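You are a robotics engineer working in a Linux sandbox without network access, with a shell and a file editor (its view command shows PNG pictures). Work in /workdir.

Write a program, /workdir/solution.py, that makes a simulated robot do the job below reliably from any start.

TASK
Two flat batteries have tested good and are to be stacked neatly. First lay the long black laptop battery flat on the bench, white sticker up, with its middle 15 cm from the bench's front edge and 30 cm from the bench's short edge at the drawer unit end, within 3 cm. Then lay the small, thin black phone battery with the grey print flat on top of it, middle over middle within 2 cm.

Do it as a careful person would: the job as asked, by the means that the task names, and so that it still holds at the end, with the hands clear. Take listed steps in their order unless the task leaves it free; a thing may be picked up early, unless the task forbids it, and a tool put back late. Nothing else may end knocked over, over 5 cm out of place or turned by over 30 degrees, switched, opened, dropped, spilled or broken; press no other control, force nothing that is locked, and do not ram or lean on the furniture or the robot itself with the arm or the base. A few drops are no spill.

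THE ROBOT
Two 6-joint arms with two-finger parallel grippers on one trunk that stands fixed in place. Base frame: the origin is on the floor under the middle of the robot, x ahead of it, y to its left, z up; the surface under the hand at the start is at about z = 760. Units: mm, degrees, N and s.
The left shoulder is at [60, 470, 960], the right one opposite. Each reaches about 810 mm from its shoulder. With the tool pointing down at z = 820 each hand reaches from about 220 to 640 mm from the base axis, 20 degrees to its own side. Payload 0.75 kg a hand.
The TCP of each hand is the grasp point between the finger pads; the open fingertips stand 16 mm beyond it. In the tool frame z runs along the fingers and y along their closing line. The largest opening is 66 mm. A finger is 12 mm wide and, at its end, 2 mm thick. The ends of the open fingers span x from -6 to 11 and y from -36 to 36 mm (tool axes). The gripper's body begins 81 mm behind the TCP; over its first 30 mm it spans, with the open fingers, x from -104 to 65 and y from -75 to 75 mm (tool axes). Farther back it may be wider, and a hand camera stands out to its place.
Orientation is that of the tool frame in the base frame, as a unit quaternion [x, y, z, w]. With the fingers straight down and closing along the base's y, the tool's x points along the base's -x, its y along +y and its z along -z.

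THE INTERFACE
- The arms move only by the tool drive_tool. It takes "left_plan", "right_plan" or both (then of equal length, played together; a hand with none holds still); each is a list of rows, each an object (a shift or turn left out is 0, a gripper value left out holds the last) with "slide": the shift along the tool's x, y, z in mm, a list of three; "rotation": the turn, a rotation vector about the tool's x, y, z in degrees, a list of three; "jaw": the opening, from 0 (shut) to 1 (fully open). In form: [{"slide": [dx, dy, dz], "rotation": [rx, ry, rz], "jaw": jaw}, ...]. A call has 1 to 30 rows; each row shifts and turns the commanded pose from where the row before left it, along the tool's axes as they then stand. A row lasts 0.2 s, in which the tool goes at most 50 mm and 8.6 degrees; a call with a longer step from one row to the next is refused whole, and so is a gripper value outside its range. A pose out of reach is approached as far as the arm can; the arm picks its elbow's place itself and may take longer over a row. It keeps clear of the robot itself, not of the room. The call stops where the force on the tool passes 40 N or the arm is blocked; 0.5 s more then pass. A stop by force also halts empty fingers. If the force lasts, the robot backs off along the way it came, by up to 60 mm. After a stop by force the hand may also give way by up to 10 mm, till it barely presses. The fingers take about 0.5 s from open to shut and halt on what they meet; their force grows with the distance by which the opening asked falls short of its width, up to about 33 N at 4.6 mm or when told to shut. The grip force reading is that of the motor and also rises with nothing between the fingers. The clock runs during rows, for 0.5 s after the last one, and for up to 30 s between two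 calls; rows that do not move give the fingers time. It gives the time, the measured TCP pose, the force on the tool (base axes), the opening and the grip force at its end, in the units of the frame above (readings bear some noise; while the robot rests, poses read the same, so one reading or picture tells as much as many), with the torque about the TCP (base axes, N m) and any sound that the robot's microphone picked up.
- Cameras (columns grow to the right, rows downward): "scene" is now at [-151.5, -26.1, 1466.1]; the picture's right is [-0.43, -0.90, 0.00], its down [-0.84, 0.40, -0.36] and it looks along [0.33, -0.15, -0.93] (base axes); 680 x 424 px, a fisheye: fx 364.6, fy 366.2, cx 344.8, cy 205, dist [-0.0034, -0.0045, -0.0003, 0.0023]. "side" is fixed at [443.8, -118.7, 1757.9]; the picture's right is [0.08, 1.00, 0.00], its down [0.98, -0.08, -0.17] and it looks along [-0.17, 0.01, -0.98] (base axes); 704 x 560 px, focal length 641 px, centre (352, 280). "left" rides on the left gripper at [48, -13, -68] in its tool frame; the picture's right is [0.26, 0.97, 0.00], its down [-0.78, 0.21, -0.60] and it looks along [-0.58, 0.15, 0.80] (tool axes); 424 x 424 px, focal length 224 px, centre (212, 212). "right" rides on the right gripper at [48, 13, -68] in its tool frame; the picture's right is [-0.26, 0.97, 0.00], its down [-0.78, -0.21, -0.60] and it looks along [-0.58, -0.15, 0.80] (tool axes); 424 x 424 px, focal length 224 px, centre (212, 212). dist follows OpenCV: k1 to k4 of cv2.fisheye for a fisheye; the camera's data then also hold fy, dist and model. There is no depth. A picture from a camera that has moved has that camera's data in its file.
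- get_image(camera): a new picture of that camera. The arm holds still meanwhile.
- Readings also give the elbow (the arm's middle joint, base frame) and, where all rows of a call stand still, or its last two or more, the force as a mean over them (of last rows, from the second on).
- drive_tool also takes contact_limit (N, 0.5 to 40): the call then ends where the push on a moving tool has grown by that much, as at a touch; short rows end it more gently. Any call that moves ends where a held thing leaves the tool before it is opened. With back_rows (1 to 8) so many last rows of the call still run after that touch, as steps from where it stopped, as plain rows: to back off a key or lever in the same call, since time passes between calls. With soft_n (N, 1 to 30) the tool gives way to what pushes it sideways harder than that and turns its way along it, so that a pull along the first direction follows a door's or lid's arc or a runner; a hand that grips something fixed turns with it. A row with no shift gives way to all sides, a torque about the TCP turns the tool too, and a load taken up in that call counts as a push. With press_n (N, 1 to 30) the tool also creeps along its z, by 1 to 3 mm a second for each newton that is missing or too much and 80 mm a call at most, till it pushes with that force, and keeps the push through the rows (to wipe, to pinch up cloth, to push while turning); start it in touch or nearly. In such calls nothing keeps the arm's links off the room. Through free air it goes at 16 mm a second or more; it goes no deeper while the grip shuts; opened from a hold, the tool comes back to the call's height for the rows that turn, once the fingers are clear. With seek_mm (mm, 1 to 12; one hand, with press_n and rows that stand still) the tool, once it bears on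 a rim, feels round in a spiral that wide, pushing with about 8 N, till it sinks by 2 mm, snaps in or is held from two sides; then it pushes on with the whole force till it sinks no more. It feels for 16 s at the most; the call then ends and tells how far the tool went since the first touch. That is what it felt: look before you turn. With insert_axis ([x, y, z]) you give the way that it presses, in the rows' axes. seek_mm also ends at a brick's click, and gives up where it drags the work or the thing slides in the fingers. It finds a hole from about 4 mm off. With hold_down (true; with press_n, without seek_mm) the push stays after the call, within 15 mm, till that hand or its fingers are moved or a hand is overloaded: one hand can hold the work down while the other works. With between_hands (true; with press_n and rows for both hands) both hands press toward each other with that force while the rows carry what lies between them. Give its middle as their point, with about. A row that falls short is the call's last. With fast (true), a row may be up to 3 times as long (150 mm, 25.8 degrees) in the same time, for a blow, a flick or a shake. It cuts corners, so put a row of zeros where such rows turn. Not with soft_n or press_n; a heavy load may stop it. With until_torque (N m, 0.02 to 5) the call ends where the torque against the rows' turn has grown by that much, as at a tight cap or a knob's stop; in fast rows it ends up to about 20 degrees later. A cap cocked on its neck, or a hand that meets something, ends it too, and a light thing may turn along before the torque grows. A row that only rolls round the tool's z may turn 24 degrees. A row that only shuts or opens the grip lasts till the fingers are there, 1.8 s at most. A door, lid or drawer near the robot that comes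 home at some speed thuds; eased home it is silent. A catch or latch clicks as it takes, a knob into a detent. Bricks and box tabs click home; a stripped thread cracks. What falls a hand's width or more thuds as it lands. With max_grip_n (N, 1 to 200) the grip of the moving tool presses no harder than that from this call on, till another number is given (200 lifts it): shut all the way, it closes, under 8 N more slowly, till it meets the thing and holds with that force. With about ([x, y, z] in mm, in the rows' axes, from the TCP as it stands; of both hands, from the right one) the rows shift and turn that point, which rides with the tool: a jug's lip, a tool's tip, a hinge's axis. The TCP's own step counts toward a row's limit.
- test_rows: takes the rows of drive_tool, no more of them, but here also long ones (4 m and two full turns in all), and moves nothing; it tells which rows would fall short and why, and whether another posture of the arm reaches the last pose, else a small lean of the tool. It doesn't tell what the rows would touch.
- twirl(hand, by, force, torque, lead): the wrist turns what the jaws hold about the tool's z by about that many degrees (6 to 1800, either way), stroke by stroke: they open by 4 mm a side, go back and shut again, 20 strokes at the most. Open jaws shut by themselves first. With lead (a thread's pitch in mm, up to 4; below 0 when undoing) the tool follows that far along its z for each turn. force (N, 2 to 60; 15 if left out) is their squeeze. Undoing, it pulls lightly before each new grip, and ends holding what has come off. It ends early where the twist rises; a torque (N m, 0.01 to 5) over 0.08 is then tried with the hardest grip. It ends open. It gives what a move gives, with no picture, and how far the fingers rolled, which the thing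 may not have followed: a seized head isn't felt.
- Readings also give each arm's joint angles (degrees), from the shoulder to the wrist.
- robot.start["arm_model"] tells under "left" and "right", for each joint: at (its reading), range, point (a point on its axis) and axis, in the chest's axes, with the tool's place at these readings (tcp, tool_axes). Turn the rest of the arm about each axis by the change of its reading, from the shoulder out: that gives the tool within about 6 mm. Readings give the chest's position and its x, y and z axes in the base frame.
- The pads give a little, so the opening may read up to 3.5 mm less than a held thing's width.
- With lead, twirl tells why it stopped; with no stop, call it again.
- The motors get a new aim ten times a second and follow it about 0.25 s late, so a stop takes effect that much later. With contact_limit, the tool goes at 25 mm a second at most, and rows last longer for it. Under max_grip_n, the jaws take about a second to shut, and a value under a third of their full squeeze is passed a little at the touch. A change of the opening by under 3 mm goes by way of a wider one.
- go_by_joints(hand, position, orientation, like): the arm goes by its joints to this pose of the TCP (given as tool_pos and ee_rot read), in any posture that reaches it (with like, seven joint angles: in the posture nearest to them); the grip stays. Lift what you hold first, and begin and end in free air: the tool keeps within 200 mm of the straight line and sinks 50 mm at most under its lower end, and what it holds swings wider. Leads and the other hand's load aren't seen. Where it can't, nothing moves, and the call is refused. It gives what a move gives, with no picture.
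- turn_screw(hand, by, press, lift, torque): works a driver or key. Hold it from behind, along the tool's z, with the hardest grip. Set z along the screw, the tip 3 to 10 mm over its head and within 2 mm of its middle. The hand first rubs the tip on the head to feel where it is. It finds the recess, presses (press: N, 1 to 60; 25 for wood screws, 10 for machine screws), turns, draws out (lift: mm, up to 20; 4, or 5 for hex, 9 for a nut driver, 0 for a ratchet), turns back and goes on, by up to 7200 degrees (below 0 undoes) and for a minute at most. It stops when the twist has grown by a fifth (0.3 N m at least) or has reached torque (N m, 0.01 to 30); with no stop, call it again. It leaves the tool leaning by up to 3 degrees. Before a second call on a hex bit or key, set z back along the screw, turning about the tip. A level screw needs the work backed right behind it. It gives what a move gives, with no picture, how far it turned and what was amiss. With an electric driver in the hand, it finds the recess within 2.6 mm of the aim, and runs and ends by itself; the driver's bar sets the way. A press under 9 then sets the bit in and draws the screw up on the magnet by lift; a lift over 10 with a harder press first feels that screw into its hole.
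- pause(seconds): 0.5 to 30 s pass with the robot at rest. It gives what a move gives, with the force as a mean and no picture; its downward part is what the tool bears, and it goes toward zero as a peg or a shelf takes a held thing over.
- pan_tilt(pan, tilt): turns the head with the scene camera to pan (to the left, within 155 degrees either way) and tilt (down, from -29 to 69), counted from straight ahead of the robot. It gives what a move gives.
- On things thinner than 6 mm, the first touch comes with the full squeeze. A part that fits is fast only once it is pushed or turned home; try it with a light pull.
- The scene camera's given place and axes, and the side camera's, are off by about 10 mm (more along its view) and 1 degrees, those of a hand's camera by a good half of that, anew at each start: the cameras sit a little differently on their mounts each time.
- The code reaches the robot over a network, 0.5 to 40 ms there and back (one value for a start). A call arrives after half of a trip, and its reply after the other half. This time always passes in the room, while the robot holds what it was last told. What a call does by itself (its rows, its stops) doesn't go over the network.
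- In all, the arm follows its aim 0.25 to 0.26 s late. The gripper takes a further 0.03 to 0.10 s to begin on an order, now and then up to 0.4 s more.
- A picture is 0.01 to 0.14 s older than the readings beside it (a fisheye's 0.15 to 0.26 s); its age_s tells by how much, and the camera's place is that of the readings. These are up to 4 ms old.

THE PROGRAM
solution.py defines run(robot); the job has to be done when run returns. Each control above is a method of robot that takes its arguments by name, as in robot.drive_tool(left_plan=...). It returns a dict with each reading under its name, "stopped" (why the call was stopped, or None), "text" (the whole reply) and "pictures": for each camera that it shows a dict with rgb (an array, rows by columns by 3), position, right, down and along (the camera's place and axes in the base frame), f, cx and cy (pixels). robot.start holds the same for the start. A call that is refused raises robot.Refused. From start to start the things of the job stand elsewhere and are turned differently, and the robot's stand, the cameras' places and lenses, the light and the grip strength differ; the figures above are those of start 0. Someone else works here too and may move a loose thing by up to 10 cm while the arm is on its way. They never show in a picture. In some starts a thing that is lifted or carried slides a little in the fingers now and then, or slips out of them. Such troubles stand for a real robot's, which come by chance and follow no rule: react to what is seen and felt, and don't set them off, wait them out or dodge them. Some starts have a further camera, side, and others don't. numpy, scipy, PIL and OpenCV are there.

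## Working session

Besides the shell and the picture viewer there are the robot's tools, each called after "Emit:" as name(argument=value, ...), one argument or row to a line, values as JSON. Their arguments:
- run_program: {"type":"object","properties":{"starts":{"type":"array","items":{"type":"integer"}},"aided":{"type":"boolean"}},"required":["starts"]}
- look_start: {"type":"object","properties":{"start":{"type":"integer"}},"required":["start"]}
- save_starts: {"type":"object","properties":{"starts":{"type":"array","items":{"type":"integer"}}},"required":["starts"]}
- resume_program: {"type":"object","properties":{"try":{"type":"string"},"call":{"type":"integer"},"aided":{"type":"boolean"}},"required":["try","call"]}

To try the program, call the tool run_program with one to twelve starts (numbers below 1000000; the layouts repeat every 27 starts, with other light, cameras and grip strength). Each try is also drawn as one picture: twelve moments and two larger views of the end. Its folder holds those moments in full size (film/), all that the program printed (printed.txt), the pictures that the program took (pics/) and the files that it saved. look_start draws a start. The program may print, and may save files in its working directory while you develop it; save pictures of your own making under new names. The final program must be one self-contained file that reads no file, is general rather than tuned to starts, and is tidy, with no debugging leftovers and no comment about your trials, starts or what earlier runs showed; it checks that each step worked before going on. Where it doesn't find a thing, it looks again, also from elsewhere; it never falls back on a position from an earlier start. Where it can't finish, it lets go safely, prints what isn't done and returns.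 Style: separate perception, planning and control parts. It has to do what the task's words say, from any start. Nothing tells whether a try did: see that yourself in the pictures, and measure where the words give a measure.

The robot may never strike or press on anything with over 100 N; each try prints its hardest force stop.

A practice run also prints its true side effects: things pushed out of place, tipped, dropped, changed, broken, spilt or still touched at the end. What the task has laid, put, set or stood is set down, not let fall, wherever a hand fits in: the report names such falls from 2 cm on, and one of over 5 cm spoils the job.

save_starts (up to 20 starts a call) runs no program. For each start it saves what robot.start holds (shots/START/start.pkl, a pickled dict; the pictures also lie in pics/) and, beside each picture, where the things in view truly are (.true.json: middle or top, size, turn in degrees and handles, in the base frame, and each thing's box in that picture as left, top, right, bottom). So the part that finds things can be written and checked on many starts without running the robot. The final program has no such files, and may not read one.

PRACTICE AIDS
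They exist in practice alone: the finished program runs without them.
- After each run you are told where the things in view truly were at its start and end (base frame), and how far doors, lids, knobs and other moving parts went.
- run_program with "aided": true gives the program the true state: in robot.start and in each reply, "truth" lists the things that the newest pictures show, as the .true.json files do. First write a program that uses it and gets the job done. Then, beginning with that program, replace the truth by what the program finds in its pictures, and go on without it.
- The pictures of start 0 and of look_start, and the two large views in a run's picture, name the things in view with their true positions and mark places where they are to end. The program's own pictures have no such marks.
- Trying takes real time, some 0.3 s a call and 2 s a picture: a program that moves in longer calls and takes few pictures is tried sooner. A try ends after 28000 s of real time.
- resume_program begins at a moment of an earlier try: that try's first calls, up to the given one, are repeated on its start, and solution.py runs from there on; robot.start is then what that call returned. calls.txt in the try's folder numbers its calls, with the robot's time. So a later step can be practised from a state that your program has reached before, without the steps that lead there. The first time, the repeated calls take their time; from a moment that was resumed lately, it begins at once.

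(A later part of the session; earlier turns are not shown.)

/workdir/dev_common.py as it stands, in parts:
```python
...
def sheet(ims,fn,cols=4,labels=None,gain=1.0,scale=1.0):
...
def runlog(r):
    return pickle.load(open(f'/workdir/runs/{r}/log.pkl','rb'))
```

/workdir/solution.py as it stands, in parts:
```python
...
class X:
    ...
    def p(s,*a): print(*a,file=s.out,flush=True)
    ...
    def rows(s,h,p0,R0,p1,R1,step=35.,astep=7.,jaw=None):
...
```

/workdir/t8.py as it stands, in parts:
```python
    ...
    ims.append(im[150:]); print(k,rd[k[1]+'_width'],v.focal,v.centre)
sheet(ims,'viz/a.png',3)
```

```bash
mkdir -p /workdir/src; cd /workdir/src; cat > a_base.py <<'E'
"""Lay the laptop battery at its place on the bench, then stack the phone battery on it.

The program has four parts: perception (pictures to poses), planning (viewpoints, grips and
places), control (closed-loop arm moves) and the job, which looks, acts and looks again.
Lengths are in mm and angles in degrees, in the robot's base frame unless said otherwise.
"""
import copy
import itertools
from dataclasses import dataclass

import cv2
import numpy as np
from scipy.optimize import least_squares
from scipy.spatial.transform import Rotation

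BENCH_Z = 760.0
UP = np.array([0.0, 0.0, 1.0])
FULL_OPENING = 66.0
TIP = np.array([3.5, 0.0, 16.0])  # middle between the fingertips' ends, in the tool frame
TIP_HALF_WIDTH = 4.8


@dataclass(frozen=True)
class Battery:
    """A battery's size and the print on its top face, in its own axes (x along its length)."""
    name: str
    size: tuple
    window: tuple  # x from, x to, y from, y to: the part of the face that is matched
    marks: tuple   # the same for each printed patch, and how much lighter it is


LAPTOP = Battery("laptop battery", (262.0, 37.0, 16.0), (-80, 80, -16, 17), (
    (28.9, 64.7, -8.9, 10.0, 1.0), (32.6, 60.5, -3.9, 6.5, -0.45), (34.5, 60.3, -6.8, -4.3, -0.35),
    (-67.2, -39.7, 5.6, 10.3, 0.54), (-36.6, -18.0, 5.6, 10.3, 0.51), (-16.7, 5.9, 5.6, 10.3, 0.63),
    (7.8, 23.3, 5.7, 10.2, 0.62), (-66.9, -50.7, -3.4, 1.8, 0.35), (-48.8, -22.1, -3.1, 1.5, 0.44),
    (-20.4, -3.9, -3.1, 1.9, 0.42), (-67.3, -3.1, -9.9, -5.8, 0.25),
    (-34.1, -31.4, 14.8, 17.1, 0.76), (-20.4, -17.4, 15.9, 17.6, 0.98)))
PHONE = Battery("phone battery", (61.0, 43.0, 5.0), (-34, 34, -25, 25), (
    (-30.5, 30.4, -21.4, 21.4, 1.0), (-28.2, 28.1, 0.0, 18.6, -0.84), (-28.1, 28.0, -19.4, -8.7, -0.84),
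    (19.6, 27.6, -7.3, -1.3, -0.52), (-26.3, 16.4, -5.2, -3.1, 0.28), (-12.2, 25.1, -15.4, -13.0, 0.38)))


class Setback(Exception):
    """A step did not work; the message says which."""


# ======================================== Geometry ========================================

def wrap(angle, around=0.0):
    return (angle - around + 180) % 360 - 180 + around


def turn(angle):
    return Rotation.from_euler("z", angle, degrees=True)


def bearing(vector):
    return np.degrees(np.arctan2(vector[1], vector[0]))


def flat_distance(a, b):
    return np.hypot(*(a - b)[:2])


@dataclass(frozen=True)
class Pose:
    """A place and an orientation. A battery's pose is that of the middle of its top face."""
    p: np.ndarray
    r: Rotation

    def __mul__(self, other):
        return Pose(self.apply(other.p), self.r * other.r)

    def inv(self):
        return Pose(-self.r.inv().apply(self.p), self.r.inv())

    def apply(self, points):
        return self.p + np.asarray(points, float) @ self.r.as_matrix().T

    def shifted(self, shift):
        return Pose(self.p + shift, self.r)

    def at_height(self, z):
        return Pose(np.array([*self.p[:2], z]), self.r)

    def levelled(self):
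        return Pose(self.p, turn(self.yaw))

    @property
    def yaw(self):
        return bearing(self.r.apply([1, 0, 0]))

    @property
    def tilt(self):
        return np.degrees(np.arccos(np.clip(self.r.apply(UP)[2], -1, 1)))


FINGERS_DOWN = Rotation.from_matrix(np.diag([-1.0, 1.0, -1.0]))


def attitude(heading, lean=0.0, roll=0.0):
    """A hand whose camera looks along heading, with the fingers tipped that way by lean."""
    return Rotation.from_euler("ZXY", [heading, roll, -lean], degrees=True) * FINGERS_DOWN


def attitude_angles(rotation):
    heading, roll, back = (rotation * FINGERS_DOWN.inv()).as_euler("ZXY", degrees=True)
    return np.array([heading, -back, roll])


def box_corners(battery, margin=0.0):
    length, width, height = battery.size
    return np.array([[x * (length / 2 + margin), y * (width / 2 + margin), -z * height]
                     for z in (0, 1) for x, y in ((1, 1), (-1, 1), (-1, -1), (1, -1))])


E
cat > b_view.py <<'E'
# ======================================= Perception =======================================

def camera_pose(picture):
    axes = np.array([picture[name] for name in ("right", "down", "along")]).T
    return Pose(np.array(picture["position"], float), Rotation.from_matrix(axes))


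def blur(image, sigma):
    return cv2.GaussianBlur(image, (0, 0), sigma)


def sample(image, pixels):
    return cv2.remap(image, pixels.astype(np.float32), None, cv2.INTER_LINEAR,
                     borderMode=cv2.BORDER_REPLICATE)


class View:
    """A picture, its camera, and a mask of the pixels that nothing known hides."""

    def __init__(self, picture, pose=None):
        self.rgb = np.asarray(picture["rgb"], np.float32)
        self.grey = self.rgb.mean(axis=2)
        self.free = np.ones(self.grey.shape, np.uint8)
        self.pose = pose or camera_pose(picture)
        self.focal = np.array([picture["f"], picture.get("fy", picture["f"])])
        self.centre = np.array([picture["cx"], picture["cy"]]) - 0.5
        self.fisheye = picture["dist"] if picture.get("model") == "fisheye" else None

    def _bend(self, angle):
        return angle * np.polyval([*self.fisheye[::-1], 1], angle ** 2)

    def project(self, points):
        local = (points - self.pose.p) @ self.pose.r.as_matrix()
        flat = local[..., :2] / np.maximum(local[..., 2:], 1.0)
        if self.fisheye is not None:
            radius = np.linalg.norm(flat, axis=-1, keepdims=True) + 1e-9
            flat = flat * self._bend(np.arctan(radius)) / radius
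        return np.clip(self.centre + self.focal * flat, -2e4, 2e4)

    def rays(self, pixels):
        flat = (pixels - self.centre) / self.focal
        if self.fisheye is not None:
            radius = np.linalg.norm(flat, axis=-1, keepdims=True) + 1e-9
            angle = radius.copy()
            for _ in range(4):
                angle += radius - self._bend(angle)
            flat = flat * np.tan(angle) / radius
        return np.concatenate([flat, np.ones_like(flat[..., :1])], -1) @ self.pose.r.as_matrix().T

    def on_plane(self, rays, plane):
        """Where rays meet the xy plane of a pose, in that pose's x and y."""
        axes = plane.r.as_matrix()
        origin, rays = (self.pose.p - plane.p) @ axes, rays @ axes
        return origin[:2] - rays[..., :2] * origin[2] / np.minimum(rays[..., 2:], -1e-3)

    def shows(self, points):
        pixels = self.project(points).astype(np.float32).reshape(len(points), -1, 2)
        return cv2.remap(self.free, pixels, None, cv2.INTER_NEAREST).reshape(points.shape[:-1]) > 0

    def placed(self, pose):
        other = copy.copy(self)
        other.pose = pose
        return other

    def hiding(self, pixels, margin=4):
        """This view without the convex hull of the pixels."""
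        hidden = np.zeros_like(self.free)
        cv2.fillConvexPoly(hidden, cv2.convexHull(np.round(pixels).astype(np.int32)), 1)
        other = copy.copy(self)
        other.free = self.free & (1 - cv2.dilate(hidden, np.ones((2 * margin + 1,) * 2, np.uint8)))
        return other

    def hiding_battery(self, battery, pose):
        return self.hiding(self.project(pose.apply(box_corners(battery, 2.0))), 2)


def grid(middle, half, cell):
    """Points of a level square: rows run along y, columns along x."""
    steps = np.arange(-half, half + cell / 2, cell)
    return middle + np.stack(np.meshgrid(steps, steps, 0.0), -1)[:, :, 0]


def masked_blur(image, mask, sigma):
    weight = mask.astype(np.float32)
    return blur(image * weight, sigma) / (blur(weight, sigma) + 1e-3)


# ---- The fingers in their own hand's camera ----

def finger_edges(opening, side):
    """A finger's end, inner and outer edge as the hand's camera sees them, in the tool frame."""
    ends = np.array([[[8.2, 0.0, 16], [-1.3, 0.0, 16]],
                     [[-1.3, 0.0, 16], [-19.1, 5.0, -34]],
                     [[14.6, 15.3, -14], [8.2, 3.1, 16]]])
    ends[..., 1] = side * (ends[..., 1] + opening / 2)
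    return ends


def hide_fingers(view, tool, opening):
    for side in (-1, 1):
        _, inner, outer = view.project(tool.apply(finger_edges(opening, side)))
        view = view.hiding(np.array([*inner, *outer, inner[0] + 8 * (inner[1] - inner[0]),
                                     outer[1] + 12 * (outer[0] - outer[1])]))
    return view


class FingerOutline:
    """Points on the fingers' outline, to be matched to a picture of them against a light wall."""

    def __init__(self, view, opening):
        self.view = view
        self.image = blur(np.log(view.grey + 8), 1.0)
        points, ways = [], []
        for side in (-1, 1):
            for (start, end), count in zip(finger_edges(opening, side), (5, 16, 16)):
                points += [start + (end - start) * (i + 0.5) / count for i in range(count)]
                ways += [side * (end - start) / 100] * count
        self.points, self.ways = np.array(points), np.array(ways)

    def drawn(self, mount, shift=0.0):
        """The outline's pixels and outward normals for a camera at mount + shift."""
        view = self.view.placed(mount)
        pixels = view.project(self.points - shift)
        along = view.project(self.points + self.ways - shift) - pixels
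        return pixels, along[..., ::-1] * [-1, 1] / np.linalg.norm(along, axis=-1, keepdims=True)

    def step(self, pixels, normals, span):
        inside = ((pixels > 3) & (pixels < np.array(self.image.shape[::-1]) - 4)).all(-1)
        return inside * (sample(self.image, pixels + span * normals)
                         - sample(self.image, pixels - span * normals))

    def found(self, mount):
        """The nearest dark-to-light step across each outline point, and whether there is one."""
        pixels, normals = self.drawn(mount)
        tried = pixels[:, None] + normals[:, None] * np.linspace(-5, 5, 41)[:, None]
        steps = self.step(tried, normals[:, None], 1.2) * np.exp(sample(self.image, tried))
        return tried[np.arange(len(tried)), steps.argmax(1)], steps.max(1) > 8


def calibrate_mount(outlines, given):
    """The camera's true pose in the tool frame, or None if the fingers do not show clearly."""
    shifts = np.array(list(itertools.product(np.arange(-21, 22, 1.5), np.arange(-12, 13, 1.5),
                                             np.arange(-21, 22, 1.5))))
    score = sum(np.tanh(o.step(*o.drawn(given, shifts[:, None]), 3.0) / 0.5).sum(1) for o in outlines)
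    error = np.r_[shifts[score.argmax()], 0, 0, 0]

    def mount(x):
        return Pose(given.p + x[:3], Rotation.from_rotvec(x[3:], degrees=True) * given.r)

    def misses(x):
        parts = []
        for outline, (edge, clear) in zip(outlines, edges):
            pixels, normals = outline.drawn(mount(x))
            parts.append(((edge - pixels) * normals).sum(1)[clear])
        return np.concatenate(parts)

    for _ in range(3):
        edges = [outline.found(mount(error)) for outline in outlines]
        error = least_squares(lambda x: np.r_[2 * misses(x), x[:3] / 6, x[3:] / 0.6],
                              error, loss="soft_l1").x
    matched = (abs(misses(error)) < 1.0).sum() / sum(len(o.points) for o in outlines)
    return mount(error) if matched > 0.6 else None


E
cat > c_print.py <<'E'
# ---- The batteries, by their print ----

@dataclass(frozen=True)
class Sighting:
    pose: Pose
    score: float  # correlation of the picture with the print


def draw_print(battery, points, softness):
    """The print's brightness at points of the top face, with edges as soft as given."""
    image = 0.0
    for x0, x1, y0, y1, level in battery.marks:
        inside = np.tanh((points - (x0, y0)) / softness) - np.tanh((points - (x1, y1)) / softness)
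        image = image + level / 4 * inside[..., 0] * inside[..., 1]
    return image


def window_points(battery):
    x0, x1, y0, y1 = battery.window
    return np.stack(np.meshgrid(np.linspace(x0, x1, 17), np.linspace(y0, y1, 9), 0.0), -1).reshape(-1, 3)


def fit_print_once(view, battery, pose, expected, smoothing):
    """Move pose until the print, blurred by smoothing, matches the picture; None if out of view."""
    window = pose.apply(window_points(battery))
    shown = view.shows(window)
    if shown.mean() < 0.35:
        return None
    outline = view.project(window[shown]).astype(np.int32)
    side = np.sqrt(cv2.contourArea(cv2.convexHull(outline)))
    stride = max(1, int(side / 50))
    sigma = max(smoothing * np.clip(side / 70, 0.4, 2.0), stride / 2)
    low = np.maximum(outline.min(0) - 12, 0)
    high = np.minimum(outline.max(0) + 12, view.grey.shape[::-1])
    pixels = np.mgrid[low[0]:high[0]:stride, low[1]:high[1]:stride].reshape(2, -1).T
    rays = view.rays(pixels)
    face = view.on_plane(rays, pose)
    pixel_size = np.hypot(*(view.on_plane(view.rays(pixels + d), pose) - face for d in np.eye(2)))
    pad = np.minimum(sigma * pixel_size, 4)
    keep = ((face > battery.window[::2] - pad) & (face < battery.window[1::2] + pad)).all(1)
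    keep &= view.free[pixels[:, 1], pixels[:, 0]] > 0
    if keep.sum() < 60:
        return None
    pixels, rays = pixels[keep], rays[keep]
    softness = 1.2 * np.hypot(sigma, 0.8) * pixel_size[keep]
    shading = np.linalg.qr(np.c_[np.ones(len(pixels)), face[keep]])[0]

    def pattern(values):
        values = values - shading @ (shading.T @ values)
        return values / (np.linalg.norm(values) + 1e-9)

    def moved(x):
        return Pose(pose.p + x[:3], Rotation.from_rotvec(x[3:], degrees=True) * pose.r)

    def drawn(x):
        return pattern(draw_print(battery, view.on_plane(rays, moved(x)), softness))

    seen = pattern(masked_blur(view.grey, view.free, sigma)[pixels[:, 1], pixels[:, 0]])
    weight = np.sqrt(10 * min(len(pixels) * stride ** 2 / (4 * sigma ** 2 + 4), 300))

    def misfit(x):
        trial = moved(x)
        return np.r_[weight * (drawn(x) - seen), (trial.p[2] - expected.p[2]) / 8,
                     np.degrees(trial.r.apply(UP) - expected.r.apply(UP)) / 4]

    # The solver scales its steps by the unknowns, so they are counted from one.
    best = least_squares(lambda x: misfit(x - 1), np.ones(6), diff_step=1e-2,
                         ftol=1e-3, xtol=1e-3, max_nfev=15).x - 1
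    return Sighting(moved(best), drawn(best) @ seen)


def fit_print(view, battery, guess):
    """The battery's pose refined from a guess, coarse to fine; None if the print is not there."""
    sighting = Sighting(guess, 0.0)
    for smoothing in (3.0, 1.5, 0.6):
        sighting = fit_print_once(view, battery, sighting.pose, guess, smoothing)
        if sighting is None or sighting.score < 0.4:
            return None
    change = Pose(sighting.pose.p - guess.p, guess.r.inv() * sighting.pose.r)
    return sighting if sighting.score > 0.8 and change.tilt < 25 and abs(change.p[2]) < 35 else None


def print_guesses(view, battery, middle, radius, count):
    """The level poses within radius of middle where the picture looks most like the print."""
    cell, x0, x1, y0, y1 = 2.0, *battery.window
    extent = np.hypot(x1, y1)
    points = grid(middle, radius + extent, cell)
    shown = view.shows(points)
    image = np.log(sample(view.grey, view.project(points)) + 12)
    image = blur((image - masked_blur(image, shown, 12 / cell)) * shown, 1.5 / cell)
    around = grid(np.zeros(3), cell * np.ceil(extent / cell), cell)
    best, best_yaw = np.zeros_like(image), np.zeros_like(image)
    for yaw in np.linspace(0, 360, int(extent), endpoint=False):
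        face = (around @ turn(yaw).as_matrix())[..., :2]
        inside = ((face > (x0 - 3, y0 - 3)) & (face < (x1 + 3, y1 + 3))).all(-1).astype(np.float32)
        template = draw_print(battery, face, 3.0).astype(np.float32)
        template -= blur(template, 12 / cell)
        template = (template - template[inside > 0].mean()) * inside
        power = np.maximum(cv2.filter2D(image ** 2, -1, inside), 0) + inside.sum() * 0.04 ** 2
        match = cv2.filter2D(image, -1, template / np.linalg.norm(template)) / np.sqrt(power)
        best_yaw[match > best] = yaw
        best = np.maximum(best, match)
    best[np.linalg.norm(points - middle, axis=-1) > radius] = 0
    for _ in range(count):
        row, column = np.unravel_index(best.argmax(), best.shape)
        if best[row, column] < 0.25:
            return
        yield Pose(points[row, column], turn(best_yaw[row, column]))
        cv2.circle(best, (int(column), int(row)), int(14 / cell), 0, -1)


def search_print(view, battery, middle, radius, count=5):
    """The best sighting of the battery within radius of middle, or None."""
    sightings = [fit_print(view, battery, Pose(guess.p, guess.r * turn(flip)))
                 for guess in print_guesses(view, battery, middle, radius, count)
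                 for flip in ((0, 180) if battery is PHONE else (0,))]
    return max(filter(None, sightings), key=lambda s: s.score, default=None)


def track_print(view, battery, guess, radius):
    """The battery where it was expected, or else anywhere within radius of there."""
    near = fit_print(view, battery, guess)
    if near and near.score > 0.88:
        return near
    sightings = [near, search_print(view, battery, guess.p, radius, 3)]
    return max(filter(None, sightings), key=lambda s: s.score, default=None)


E
cat > f_arm.py <<'E'
# ======================================== Control =========================================

class Arm:
    """One arm, moved by feedback on its readings. Its poses are those of the fingertips.

    The hand truly stands some degrees off its readings. skew is the rotation from the read
    attitude to the true one, as last seen from a battery that lies level.
    """
    SLACK = np.array([0.15, 0.65, 0.0, 0.55, 0.15, 0.25, 0.1])  # lag of each joint by friction

    def __init__(self, robot, side):
        self.robot, self.side = robot, side
        self.reading = robot.start
        self.model = ArmModel(robot.start, side)
        self.skew = Rotation.identity()
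        self.lag = np.zeros(7)
        self.mount = self.read_tool.inv() * camera_pose(robot.start["pictures"][side])

    @property
    def read_tool(self):
        return Pose(np.array(self.reading[self.side + "_tool_pos"], float),
                    Rotation.from_quat(self.reading[self.side + "_ee_rot"]))

    @property
    def pose(self):
        tool = self.read_tool
        return Pose(tool.apply(TIP), self.skew * tool.r)

    @property
    def joints(self):
        return np.array(self.reading[self.side + "_joint angles"], float)

    @property
    def opening(self):
        return self.reading[self.side + "_width"]

    def look(self):
        picture = self.robot.get_image(camera=self.side)["pictures"][self.side]
        tool = self.pose.shifted(-self.pose.r.apply(TIP))
        return hide_fingers(View(picture, tool * self.mount), tool, self.opening)

    def level_by(self, seen):
        """Take a battery just seen as level; returns its pose under the corrected attitude."""
        fix = seen.levelled().r * seen.r.inv()
        self.skew = fix * self.skew
        return Pose(self.pose.p + fix.apply(seen.p - self.pose.p), fix * seen.r)

    def _drive(self, rows):
        """Play rows; returns whether they all ran."""
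        for first in range(0, len(rows), 30):
            self.reading = self.robot.drive_tool(**{self.side + "_plan": rows[first:first + 30]})
            if self.reading["stopped"]:
                return False
        return True

    def set_jaws(self, opening):
        return self._drive([{"jaw": min(opening / FULL_OPENING, 1.0)}, {}, {}])

    def _as_read(self, goal):
        return Pose(goal.p, self.skew.inv() * goal.r)

    def _rows(self, goal, step):
        path = self.model.path(self._as_read(self.pose), self._as_read(goal), step, 7.0)
        tools = [self.read_tool] + [pose.shifted(-pose.r.apply(TIP)) for pose in path]
        moves = [a.inv() * b for a, b in zip(tools, tools[1:])]
        return [{"slide": m.p.tolist(), "rotation": m.r.as_rotvec(degrees=True).tolist()} for m in moves]

    def move(self, goal, step=10.0):
        """One move from the read pose to goal, with the slack of reversing joints taken up first."""
        before, now = self.joints, self.pose
        jacobian = self.model.jacobian(before, now.p)
        wanted = np.linalg.pinv(jacobian) @ np.r_[goal.p - now.p, (goal.r * now.r.inv()).as_rotvec(True)]
        take_up = np.clip(wanted / 0.2, -1, 1) * self.SLACK - self.lag
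        take_up *= take_up * wanted > 0
        twist = jacobian @ take_up
        tool = self.read_tool
        slide = tool.r.inv().apply(twist[:3] + np.cross(np.radians(twist[3:]), tool.p - now.p))
        first = {"slide": slide.tolist(), "rotation": tool.r.inv().apply(twist[3:]).tolist()}
        ran = self._drive([first] + self._rows(goal, step) + [{}])
        moved = self.joints - before
        self.lag = np.where(abs(moved) > 0.15, np.sign(moved) * self.SLACK,
                            np.clip(self.lag + take_up + wanted - moved, -self.SLACK, self.SLACK))
        return ran

    def settle(self, goal, tolerance, tries=4, step=10.0):
        """Move until the readings are within tolerance of goal; returns whether they are."""
        for _ in range(tries):
            if not self.move(goal, step):
                return False
            if np.linalg.norm(goal.p - self.pose.p) < tolerance:
                return True
        return False

    def calibrate(self):
        """Find the camera's mount from the fingers' outline; returns whether that worked."""
        outlines = []
        for opening in (43.0, FULL_OPENING):
            self.set_jaws(opening)
            outlines.append(FingerOutline(self.look(), self.opening))
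        mount = calibrate_mount(outlines, self.mount)
        self.mount = mount or self.mount
        return mount is not None


E
cat > e_plan.py <<'E'
# ======================================== Planning ========================================

class ArmModel:
    """The kinematics of one arm."""

    def __init__(self, start, side):
        model = start["arm_model"][side]
        chest = Pose(np.array(start["chest position"], float),
                     Rotation.from_matrix(np.array(start["chest axes"]).T))
        self.angles = np.array(model["at"], float)
        self.points = chest.apply(model["point"])
        self.axes = chest.r.apply(model["axis"])
        self.shoulder, elbow, wrist = self.points[[1, 3, 5]]
        self.length = np.linalg.norm(elbow - self.shoulder) + np.linalg.norm(wrist - elbow)
        self.wrist = np.array([0, 0, -np.linalg.norm(chest.apply(model["tcp"]) - wrist)]) - TIP

    def jacobian(self, angles, tip):
        """The tip's shift and turn for one degree of each joint."""
        link, columns = Pose(np.zeros(3), Rotation.identity()), []
        for point, axis, angle in zip(self.points, self.axes, angles - self.angles):
            way = link.r.apply(axis)
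            columns.append(np.r_[np.radians(np.cross(way, tip - link.apply(point))), way])
            spin = Rotation.from_rotvec(axis * angle, degrees=True)
            link = link * Pose(point - spin.apply(point), spin)
        return np.array(columns).T

    def azimuth(self, point):
        return bearing(point - self.shoulder)

    def spare_reach(self, pose):
        return self.length - np.linalg.norm(pose.apply(self.wrist) - self.shoulder)

    def path(self, start, goal, step, angle_step):
        """Poses on the straight way to goal, turning the way round that the wrist allows."""
        ends = [attitude_angles(pose.r) for pose in (start, goal)]
        for angles, pose in zip(ends, (start, goal)):
            angles[0] = wrap(angles[0], self.azimuth(pose.p))
        count = int(np.ceil(max(np.linalg.norm(goal.p - start.p) / step,
                                np.linalg.norm(ends[1] - ends[0]) / angle_step, 1)))
        return [Pose(start.p + (goal.p - start.p) * i / count,
                     attitude(*(ends[0] + (ends[1] - ends[0]) * i / count)))
                for i in range(1, count + 1)]


def lookout(model, point, heading, lean):
    """A pose to look from, drawn in toward the shoulder as far as the arm's reach needs."""
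    pose = Pose(point, attitude(heading, lean))
    while model.spare_reach(pose) < 25:
        inward = model.shoulder - pose.apply(model.wrist)
        pose = pose.shifted(5 * inward / np.linalg.norm(inward))
    return pose


E
cat > ../rec.py <<'E'

import pickle, time
np.set_printoptions(precision=1, suppress=True, linewidth=200)
OUT = open('out.txt', 'w')
def P(*a): print(*a, file=OUT, flush=True)
class Rec:
    def __init__(s, r): s.r = r; s.start = r.start; s.Refused = r.Refused; s.log = []
    def __getattr__(s, n):
        def f(**k):
            a = getattr(s.r, n)(**k); s.log.append((n, k, a))
            if a.get('stopped') or (n == 'drive_tool' and not a['text'].startswith('clock')): P('!!', a['stopped'], '|', a['text'].split('clock')[0])
            return a
        return f
E
cat > ../e5.py <<'E'
def run(robot):
    robot=Rec(robot); arms={s:Arm(robot,s) for s in('left','right')}; keep={}
    for a in arms.values():
        a.move(Pose(a.model.shoulder+[490,0,300],attitude(0,70)),35); t=time.time(); ok=a.calibrate(); P(a.side,ok,a.mount.p,time.time()-t)
    robot.pan_tilt(pan=-5,tilt=50)
    r=robot.get_image(camera='scene'); keep['head']=View(r['pictures']['scene'])
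    T={t['name']:t for t in robot.get_image(camera='side')['truth']}; keep['truth']=T
    s=search_print(keep['head'],LAPTOP,np.array([450,-100,776.]),350); P('head',s and (s.pose.p,s.pose.yaw,s.score),T['laptop battery'])
    B=np.array(T['laptop battery']['centre']); a=arms['right']; hd=T['laptop battery']['yaw']+180
    keep['views']=[];keep['tips']=[]
    for al,be in [(-100,50),(-100,150),(-10,150),(-10,50)]:
        g=lookout(a.model,np.r_[B[:2],1030]+turn(hd).apply([al,be,0]),hd+10,-15); a.move(g,35); P('look',g.p,a.pose.p-g.p); keep['views'].append(a.look()); keep['tips'].append(a.pose)
    for k in keep['views']+[keep['head']]: k.rgb=k.rgb.astype(np.uint8)
    dump=lambda v:dict(v.__dict__,pose=(v.pose.p,v.pose.r.as_quat()))
    pickle.dump(dict(head=dump(keep['head']),views=[dump(v) for v in keep['views']],tips=[(t.p,t.r.as_quat()) for t in keep['tips']],truth=T),open('survey.pkl','wb'))
    for side,c,hd,ln in [('right',np.r_[B[:2],860],hd,15),('left',np.r_[T['phone battery']['centre'][:2],860],-40,32)]:
      a=arms[side]
      for slack in (Arm.SLACK,Arm.SLACK*0):
        a.SLACK=slack; a.move(Pose(c+[0,0,50],attitude(hd,ln)),35); rad=turn(a.model.azimuth(c)); g=Pose(c,attitude(hd,ln)); a.move(g)
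        P(side,slack[1])
        for d in [(0,0,-20),(0,0,15),(-25,0,0),(-25,0,0),(25,0,0),(25,0,0),(0,25,0),(0,0,-5),(0,-3,0),(3,0,0),(0,0,-4),(0,0,-4),(-3,0,0)]:
            g=g.shifted(rad.apply(d)); e=[]
            for i in range(3):
                a.move(g); e.append(rad.inv().apply(a.pose.p-g.p))
            P(d,*e,attitude_angles(a.pose.r)-[hd,ln,0])
      a.move(Pose(a.model.shoulder+[490,0,300],attitude(0,70)),35)
E
cd ..; cat src/[a-f]_*.py rec.py e5.py > solution.py; python -c "import ast;ast.parse(open('solution.py').read())"; python -c "import scipy,cv2;print(scipy.__version__,cv2.__version__)"
python - <<'E'
import sys; sys.path.insert(0,'/workdir')
from dev_common import runlog
import glob,time
exec(''.join(open(f).read() for f in sorted(glob.glob('src/[a-f]_*.py'))))
np.set_printoptions(precision=2,suppress=True)
for s in (1,2,4,11):
    st,log=runlog(f'007_start{s}')
    for h in('left','right'):
        tool=Pose(np.array(st[h+'_tool_pos']),Rotation.from_quat(st[h+'_ee_rot'])); g=tool.inv()*camera_pose(st['pictures'][h]); t=time.time()
        m=calibrate_mount([FingerOutline(View(e[2]['pictures'][h]),e[3][h+'_width']) for e in log if e[1]==h and e[0] in('wall1','wall0.65')],g)
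        print(s,h,g.p,m and (m.p-g.p,(m.r*g.r.inv()).as_rotvec(True)),time.time()-t)
    v=View([e for e in log if e[1]=='scene'][0][2]['pictures']['scene'])
    for b in (LAPTOP,PHONE):
        t=time.time(); r=search_print(v,b,np.array([450,-50,760+b.size[2]]),350); print(b.name,r and (r.pose.p,r.pose.yaw,r.score),time.time()-t)
E
```

```text
1.16.1 4.12.0
1 left [ 47.42 -11.84 -68.29] (array([5.32, 0.64, 2.38]), array([-0.44, -0.29,  0.03])) 0.3753366470336914
1 right [ 47.01  11.69 -65.6 ] (array([  7.61,   1.17, -15.62]), array([-0.24,  0.21,  0.98])) 0.301069974899292
laptop battery (array([ 485.38, -200.02,  774.79]), np.float64(-90.90576349429152), np.float64(0.9511956248636445)) 2.042663812637329
phone battery (array([294.83,  65.36, 766.84]), np.float64(-170.8983188685844), np.float64(0.9592790458730827)) 0.7022793292999268
2 left [ 48.54 -12.22 -67.94] (array([-4.04,  0.37, -3.04]), array([-0.  , -0.53,  0.21])) 0.3496377468109131
2 right [ 47.02  11.49 -67.2 ] (array([-10.27,   2.02,   5.96]), array([-0.5 , -0.63,  0.12])) 0.29453134536743164
laptop battery (array([ 500.72, -164.7 ,  777.09]), np.float64(-91.45302942027584), np.float64(0.9529206293029039)) 1.959047794342041
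phone battery (array([340.34, 124.29, 761.29]), np.float64(-107.20554843550993), np.float64(0.9482118855642502)) 0.7378661632537842
4 left [ 47.29 -13.95 -68.54] None 0.34606075286865234
4 right [ 46.47  13.76 -67.03] (array([-4.53, -2.16, -1.01]), array([ 0.08, -0.41,  0.49])) 0.28260326385498047
laptop battery (array([ 548.07, -182.29,  781.82]), np.float64(-134.54930724174116), np.float64(0.9734204959401864)) 2.046018600463867
phone battery (array([624.13,  86.82, 771.02]), np.float64(75.85364764899819), np.float64(0.9291775438243848)) 0.8307967185974121
11 left [ 48.02 -12.15 -68.12] (array([-3.05, -4.25, -3.11]), array([-0.26, -0.13, -0.32])) 0.3220689296722412
11 right [ 47.2   11.53 -67.14] (array([ 3.35,  3.25, -2.7 ]), array([ 0.22, -0.1 ,  0.35])) 0.2912328243255615
laptop battery (array([ 467.39, -109.21,  778.09]), np.float64(-90.97893056231189), np.float64(0.9513121450101946)) 2.0195839405059814
phone battery (array([272.16, 186.47, 767.18]), np.float64(100.48661035511961), np.float64(0.9597571989176509)) 0.7425765991210938
```

```bash
cd /workdir; cat > lib.py <<'E'
import glob,time,pickle,os,sys
from dev_common import runlog, sheet, load, starts
exec(''.join(open(f).read() for f in sorted(glob.glob('/workdir/src/[a-f]_*.py'))))
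np.set_printoptions(precision=2,suppress=True,linewidth=200)
E
python - <<'E'
from lib import *
import lib
src=open('src/b_view.py').read(); exec(src[src.index('def calibrate_mount'):].replace('return mount(error) if matched > 0.6 else None','return mount(error),matched'))
ims=[]
for s in (1,2,4,11):
    st,log=runlog(f'007_start{s}')
    for h in('left','right'):
        tool=Pose(np.array(st[h+'_tool_pos']),Rotation.from_quat(st[h+'_ee_rot'])); g=tool.inv()*camera_pose(st['pictures'][h])
        O=[FingerOutline(View(e[2]['pictures'][h]),e[3][h+'_width']) for e in log if e[1]==h and e[0] in('wall1','wall0.65')]
        m,q=calibrate_mount(O,g); print(s,h,m.p,q)
        if (s,h) in((4,'left'),(1,'right')):
            for o in O:
                im=cv2.resize(o.view.rgb.astype(np.uint8),None,fx=2,fy=2)
                for u in o.drawn(m)[0]: cv2.circle(im,tuple(np.round(u*2+.5).astype(int).tolist()),2,(255,0,0),-1)
                ims.append(im[250:])
sheet(ims,'viz/a.png',2)
E
```

```text
1 left [ 52.74 -11.2  -65.92] 1.0
1 right [ 54.62  12.86 -81.23] 1.0
2 left [ 44.51 -11.84 -70.98] 1.0
2 right [ 36.75  13.51 -61.23] 1.0
4 left [ 54.09 -15.01 -62.79] 0.5472972972972973
4 right [ 41.94  11.59 -68.04] 1.0
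11 left [ 44.97 -16.4  -71.22] 1.0
11 right [ 50.55  14.77 -69.84] 1.0
```

View /workdir/viz/a.png

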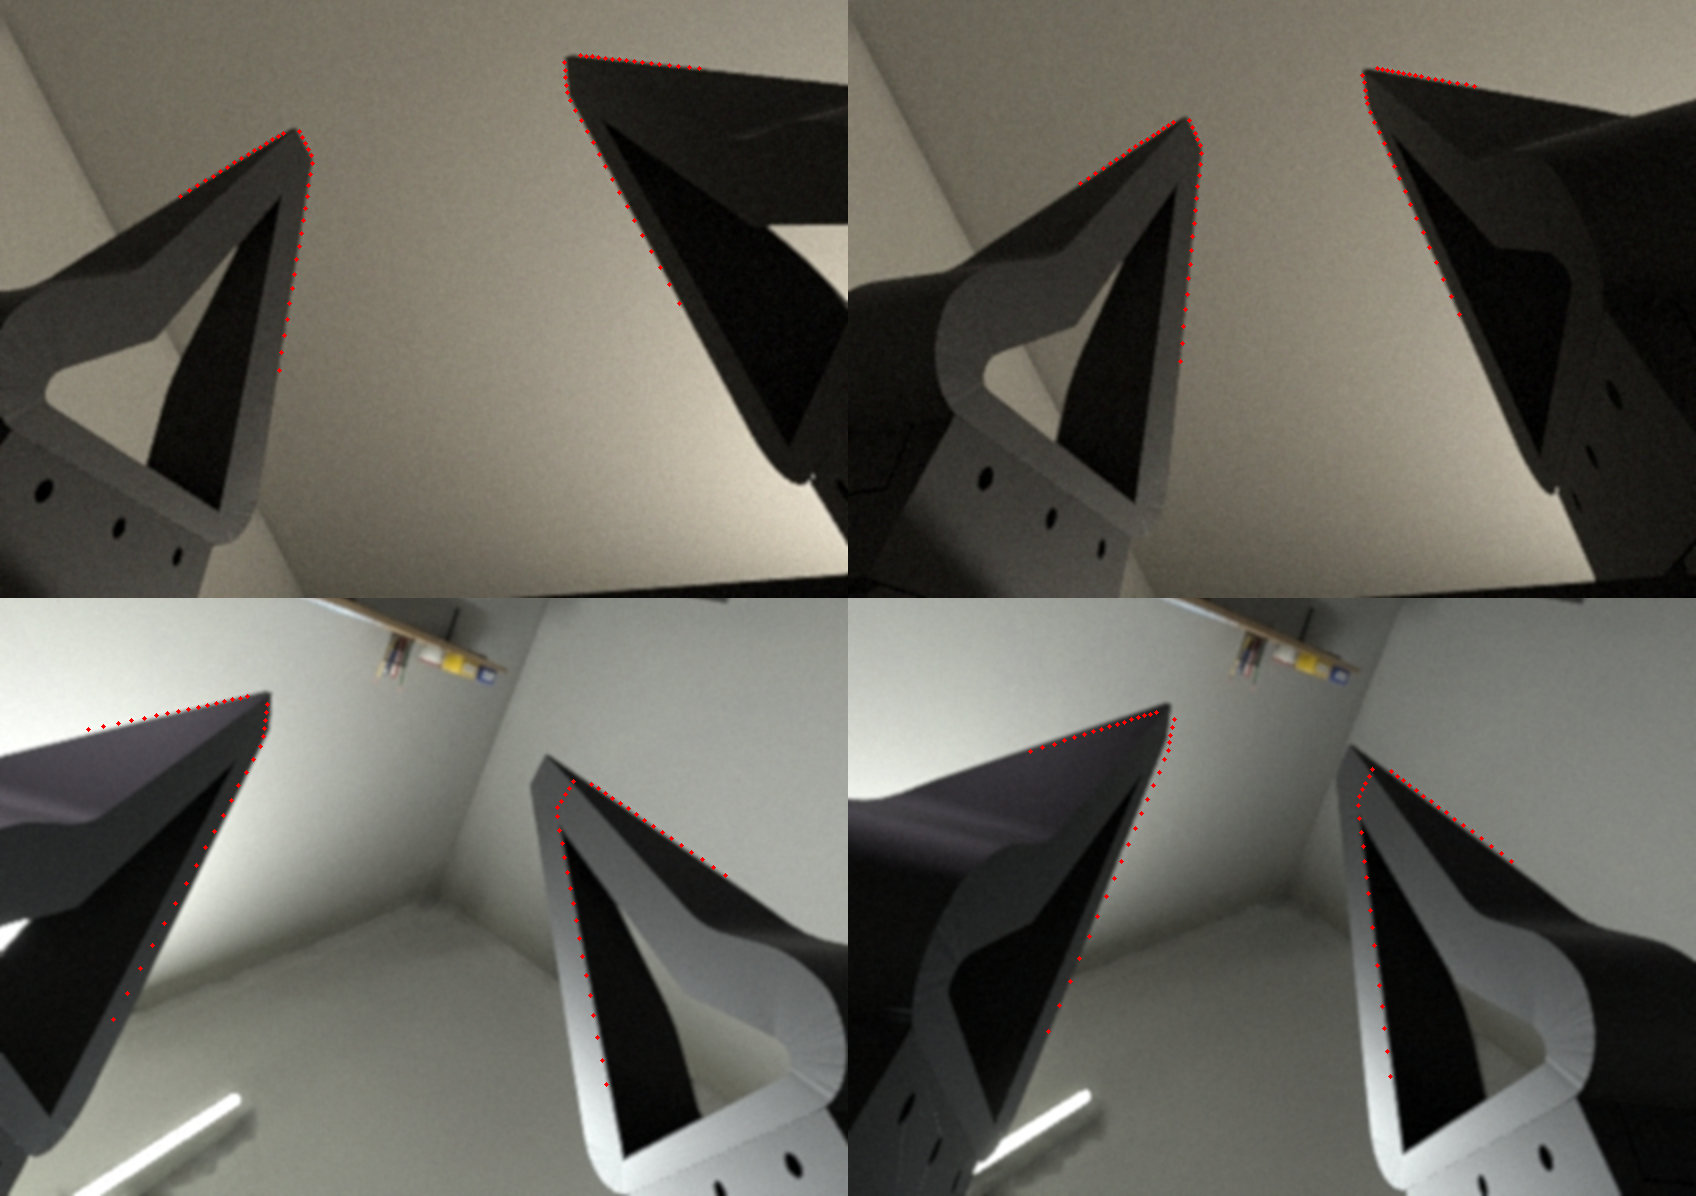

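```bash
cd /workdir; python - <<'E'
s=open('src/b_view.py').read()
a=s.index("    def step(self"); 
s=s[:a]+'''    def contrast(self, pixels, normals, span):
        inside = ((pixels > 3) & (pixels < np.array(self.image.shape[::-1]) - 4)).all(-1)
        return inside * abs(sample(self.image, pixels + span * normals)
                            - sample(self.image, pixels - span * normals))

    def found(self, mount):
        """The strongest edge near each outline point, and whether there is one."""
        pixels, normals = self.drawn(mount)
        tried = pixels[:, None] + normals[:, None] * np.linspace(-4, 4, 33)[:, None]
        contrast = self.contrast(tried, normals[:, None], 1.2)
        return tried[np.arange(len(tried)), contrast.argmax(1)], contrast.max(1) > 0.6


def refine_mount(outlines, given, shift):
    """The mount near given + shift that fits the outlines best, and the share of them it fits."""
    def mount(x):
        return Pose(given.p + x[:3], Rotation.from_rotvec(x[3:], degrees=True) * given.r)

    def misses(x):
        parts = []
        for outline, (edge, clear) in zip(outlines, edges):
            pixels, normals = outline.drawn(mount(x))
            parts.append(((edge - pixels) * normals).sum(1)[clear])
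        return np.concatenate(parts)

    error = np.r_[shift, 0, 0, 0]
    for _ in range(3):
        edges = [outline.found(mount(error)) for outline in outlines]
        error = least_squares(lambda x: np.r_[2 * misses(x), x[:3] / 6, x[3:] / 0.6],
                              error, loss="soft_l1").x
    return mount(error), (abs(misses(error)) < 1.0).sum() / sum(len(o.points) for o in outlines)


def calibrate_mount(outlines, given):
    """The camera's true pose in the tool frame, and the share of the outlines that it fits."""
    shifts = np.mgrid[-21:22:1.5, -12:13:1.5, -21:22:1.5].reshape(3, -1).T
    score = sum(np.tanh(o.contrast(*o.drawn(given, shifts[:, None]), 3.0) / 3).sum(1) for o in outlines)
    fits = []
    for _ in range(5):
        shift = shifts[score.argmax()]
        fits.append(refine_mount(outlines, given, shift))
        score[np.linalg.norm(shifts - shift, axis=1) < 4] = 0
    return max(fits, key=lambda fit: fit[1])


'''
s=s.replace("self.image = blur(np.log(view.grey + 8), 1.0)","self.image = blur(view.grey, 1.0)").replace("contrast.max(1) > 0.6","contrast.max(1) > 4").replace("3.0) / 3).sum","3.0) / 20).sum")
open('src/b_view.py','w').write(s)
s=open('src/f_arm.py').read()
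s=s.replace('''        mount = calibrate_mount(outlines, self.mount)
        self.mount = mount or self.mount
        return mount is not None''','''        mount, share = calibrate_mount(outlines, self.mount)
        if share > 0.8:
            self.mount = mount
        return share > 0.8''')
open('src/f_arm.py','w').write(s)
E
python - <<'E'
from lib import *
for s in (1,2,4,11):
    st,log=runlog(f'007_start{s}')
    for h in('left','right'):
        tool=Pose(np.array(st[h+'_tool_pos']),Rotation.from_quat(st[h+'_ee_rot'])); g=tool.inv()*camera_pose(st['pictures'][h])
        O=[FingerOutline(View(e[2]['pictures'][h]),e[3][h+'_width']) for e in log if e[1]==h and e[0] in('wall1','wall0.65')]
        t=time.time();m,q=calibrate_mount(O,g); print(s,h,m.p,q,time.time()-t)
E
cat src/[a-f]_*.py rec.py e5.py > solution.py
```

```text
1 left [ 52.33 -11.05 -65.09] 1.0 0.37673401832580566
1 right [ 54.38  12.78 -80.13] 1.0 0.30375099182128906
2 left [ 44.36 -11.89 -70.06] 1.0 0.3054361343383789
2 right [ 36.61  13.35 -60.3 ] 1.0 0.3289451599121094
4 left [ 61.7  -11.85 -74.51] 0.9932432432432432 0.3116607666015625
4 right [ 41.75  11.26 -67.02] 1.0 0.2937355041503906
11 left [ 44.62 -16.23 -69.83] 1.0 0.3008084297180176
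11 right [ 50.28  14.53 -68.74] 1.0 0.3085062503814697
```

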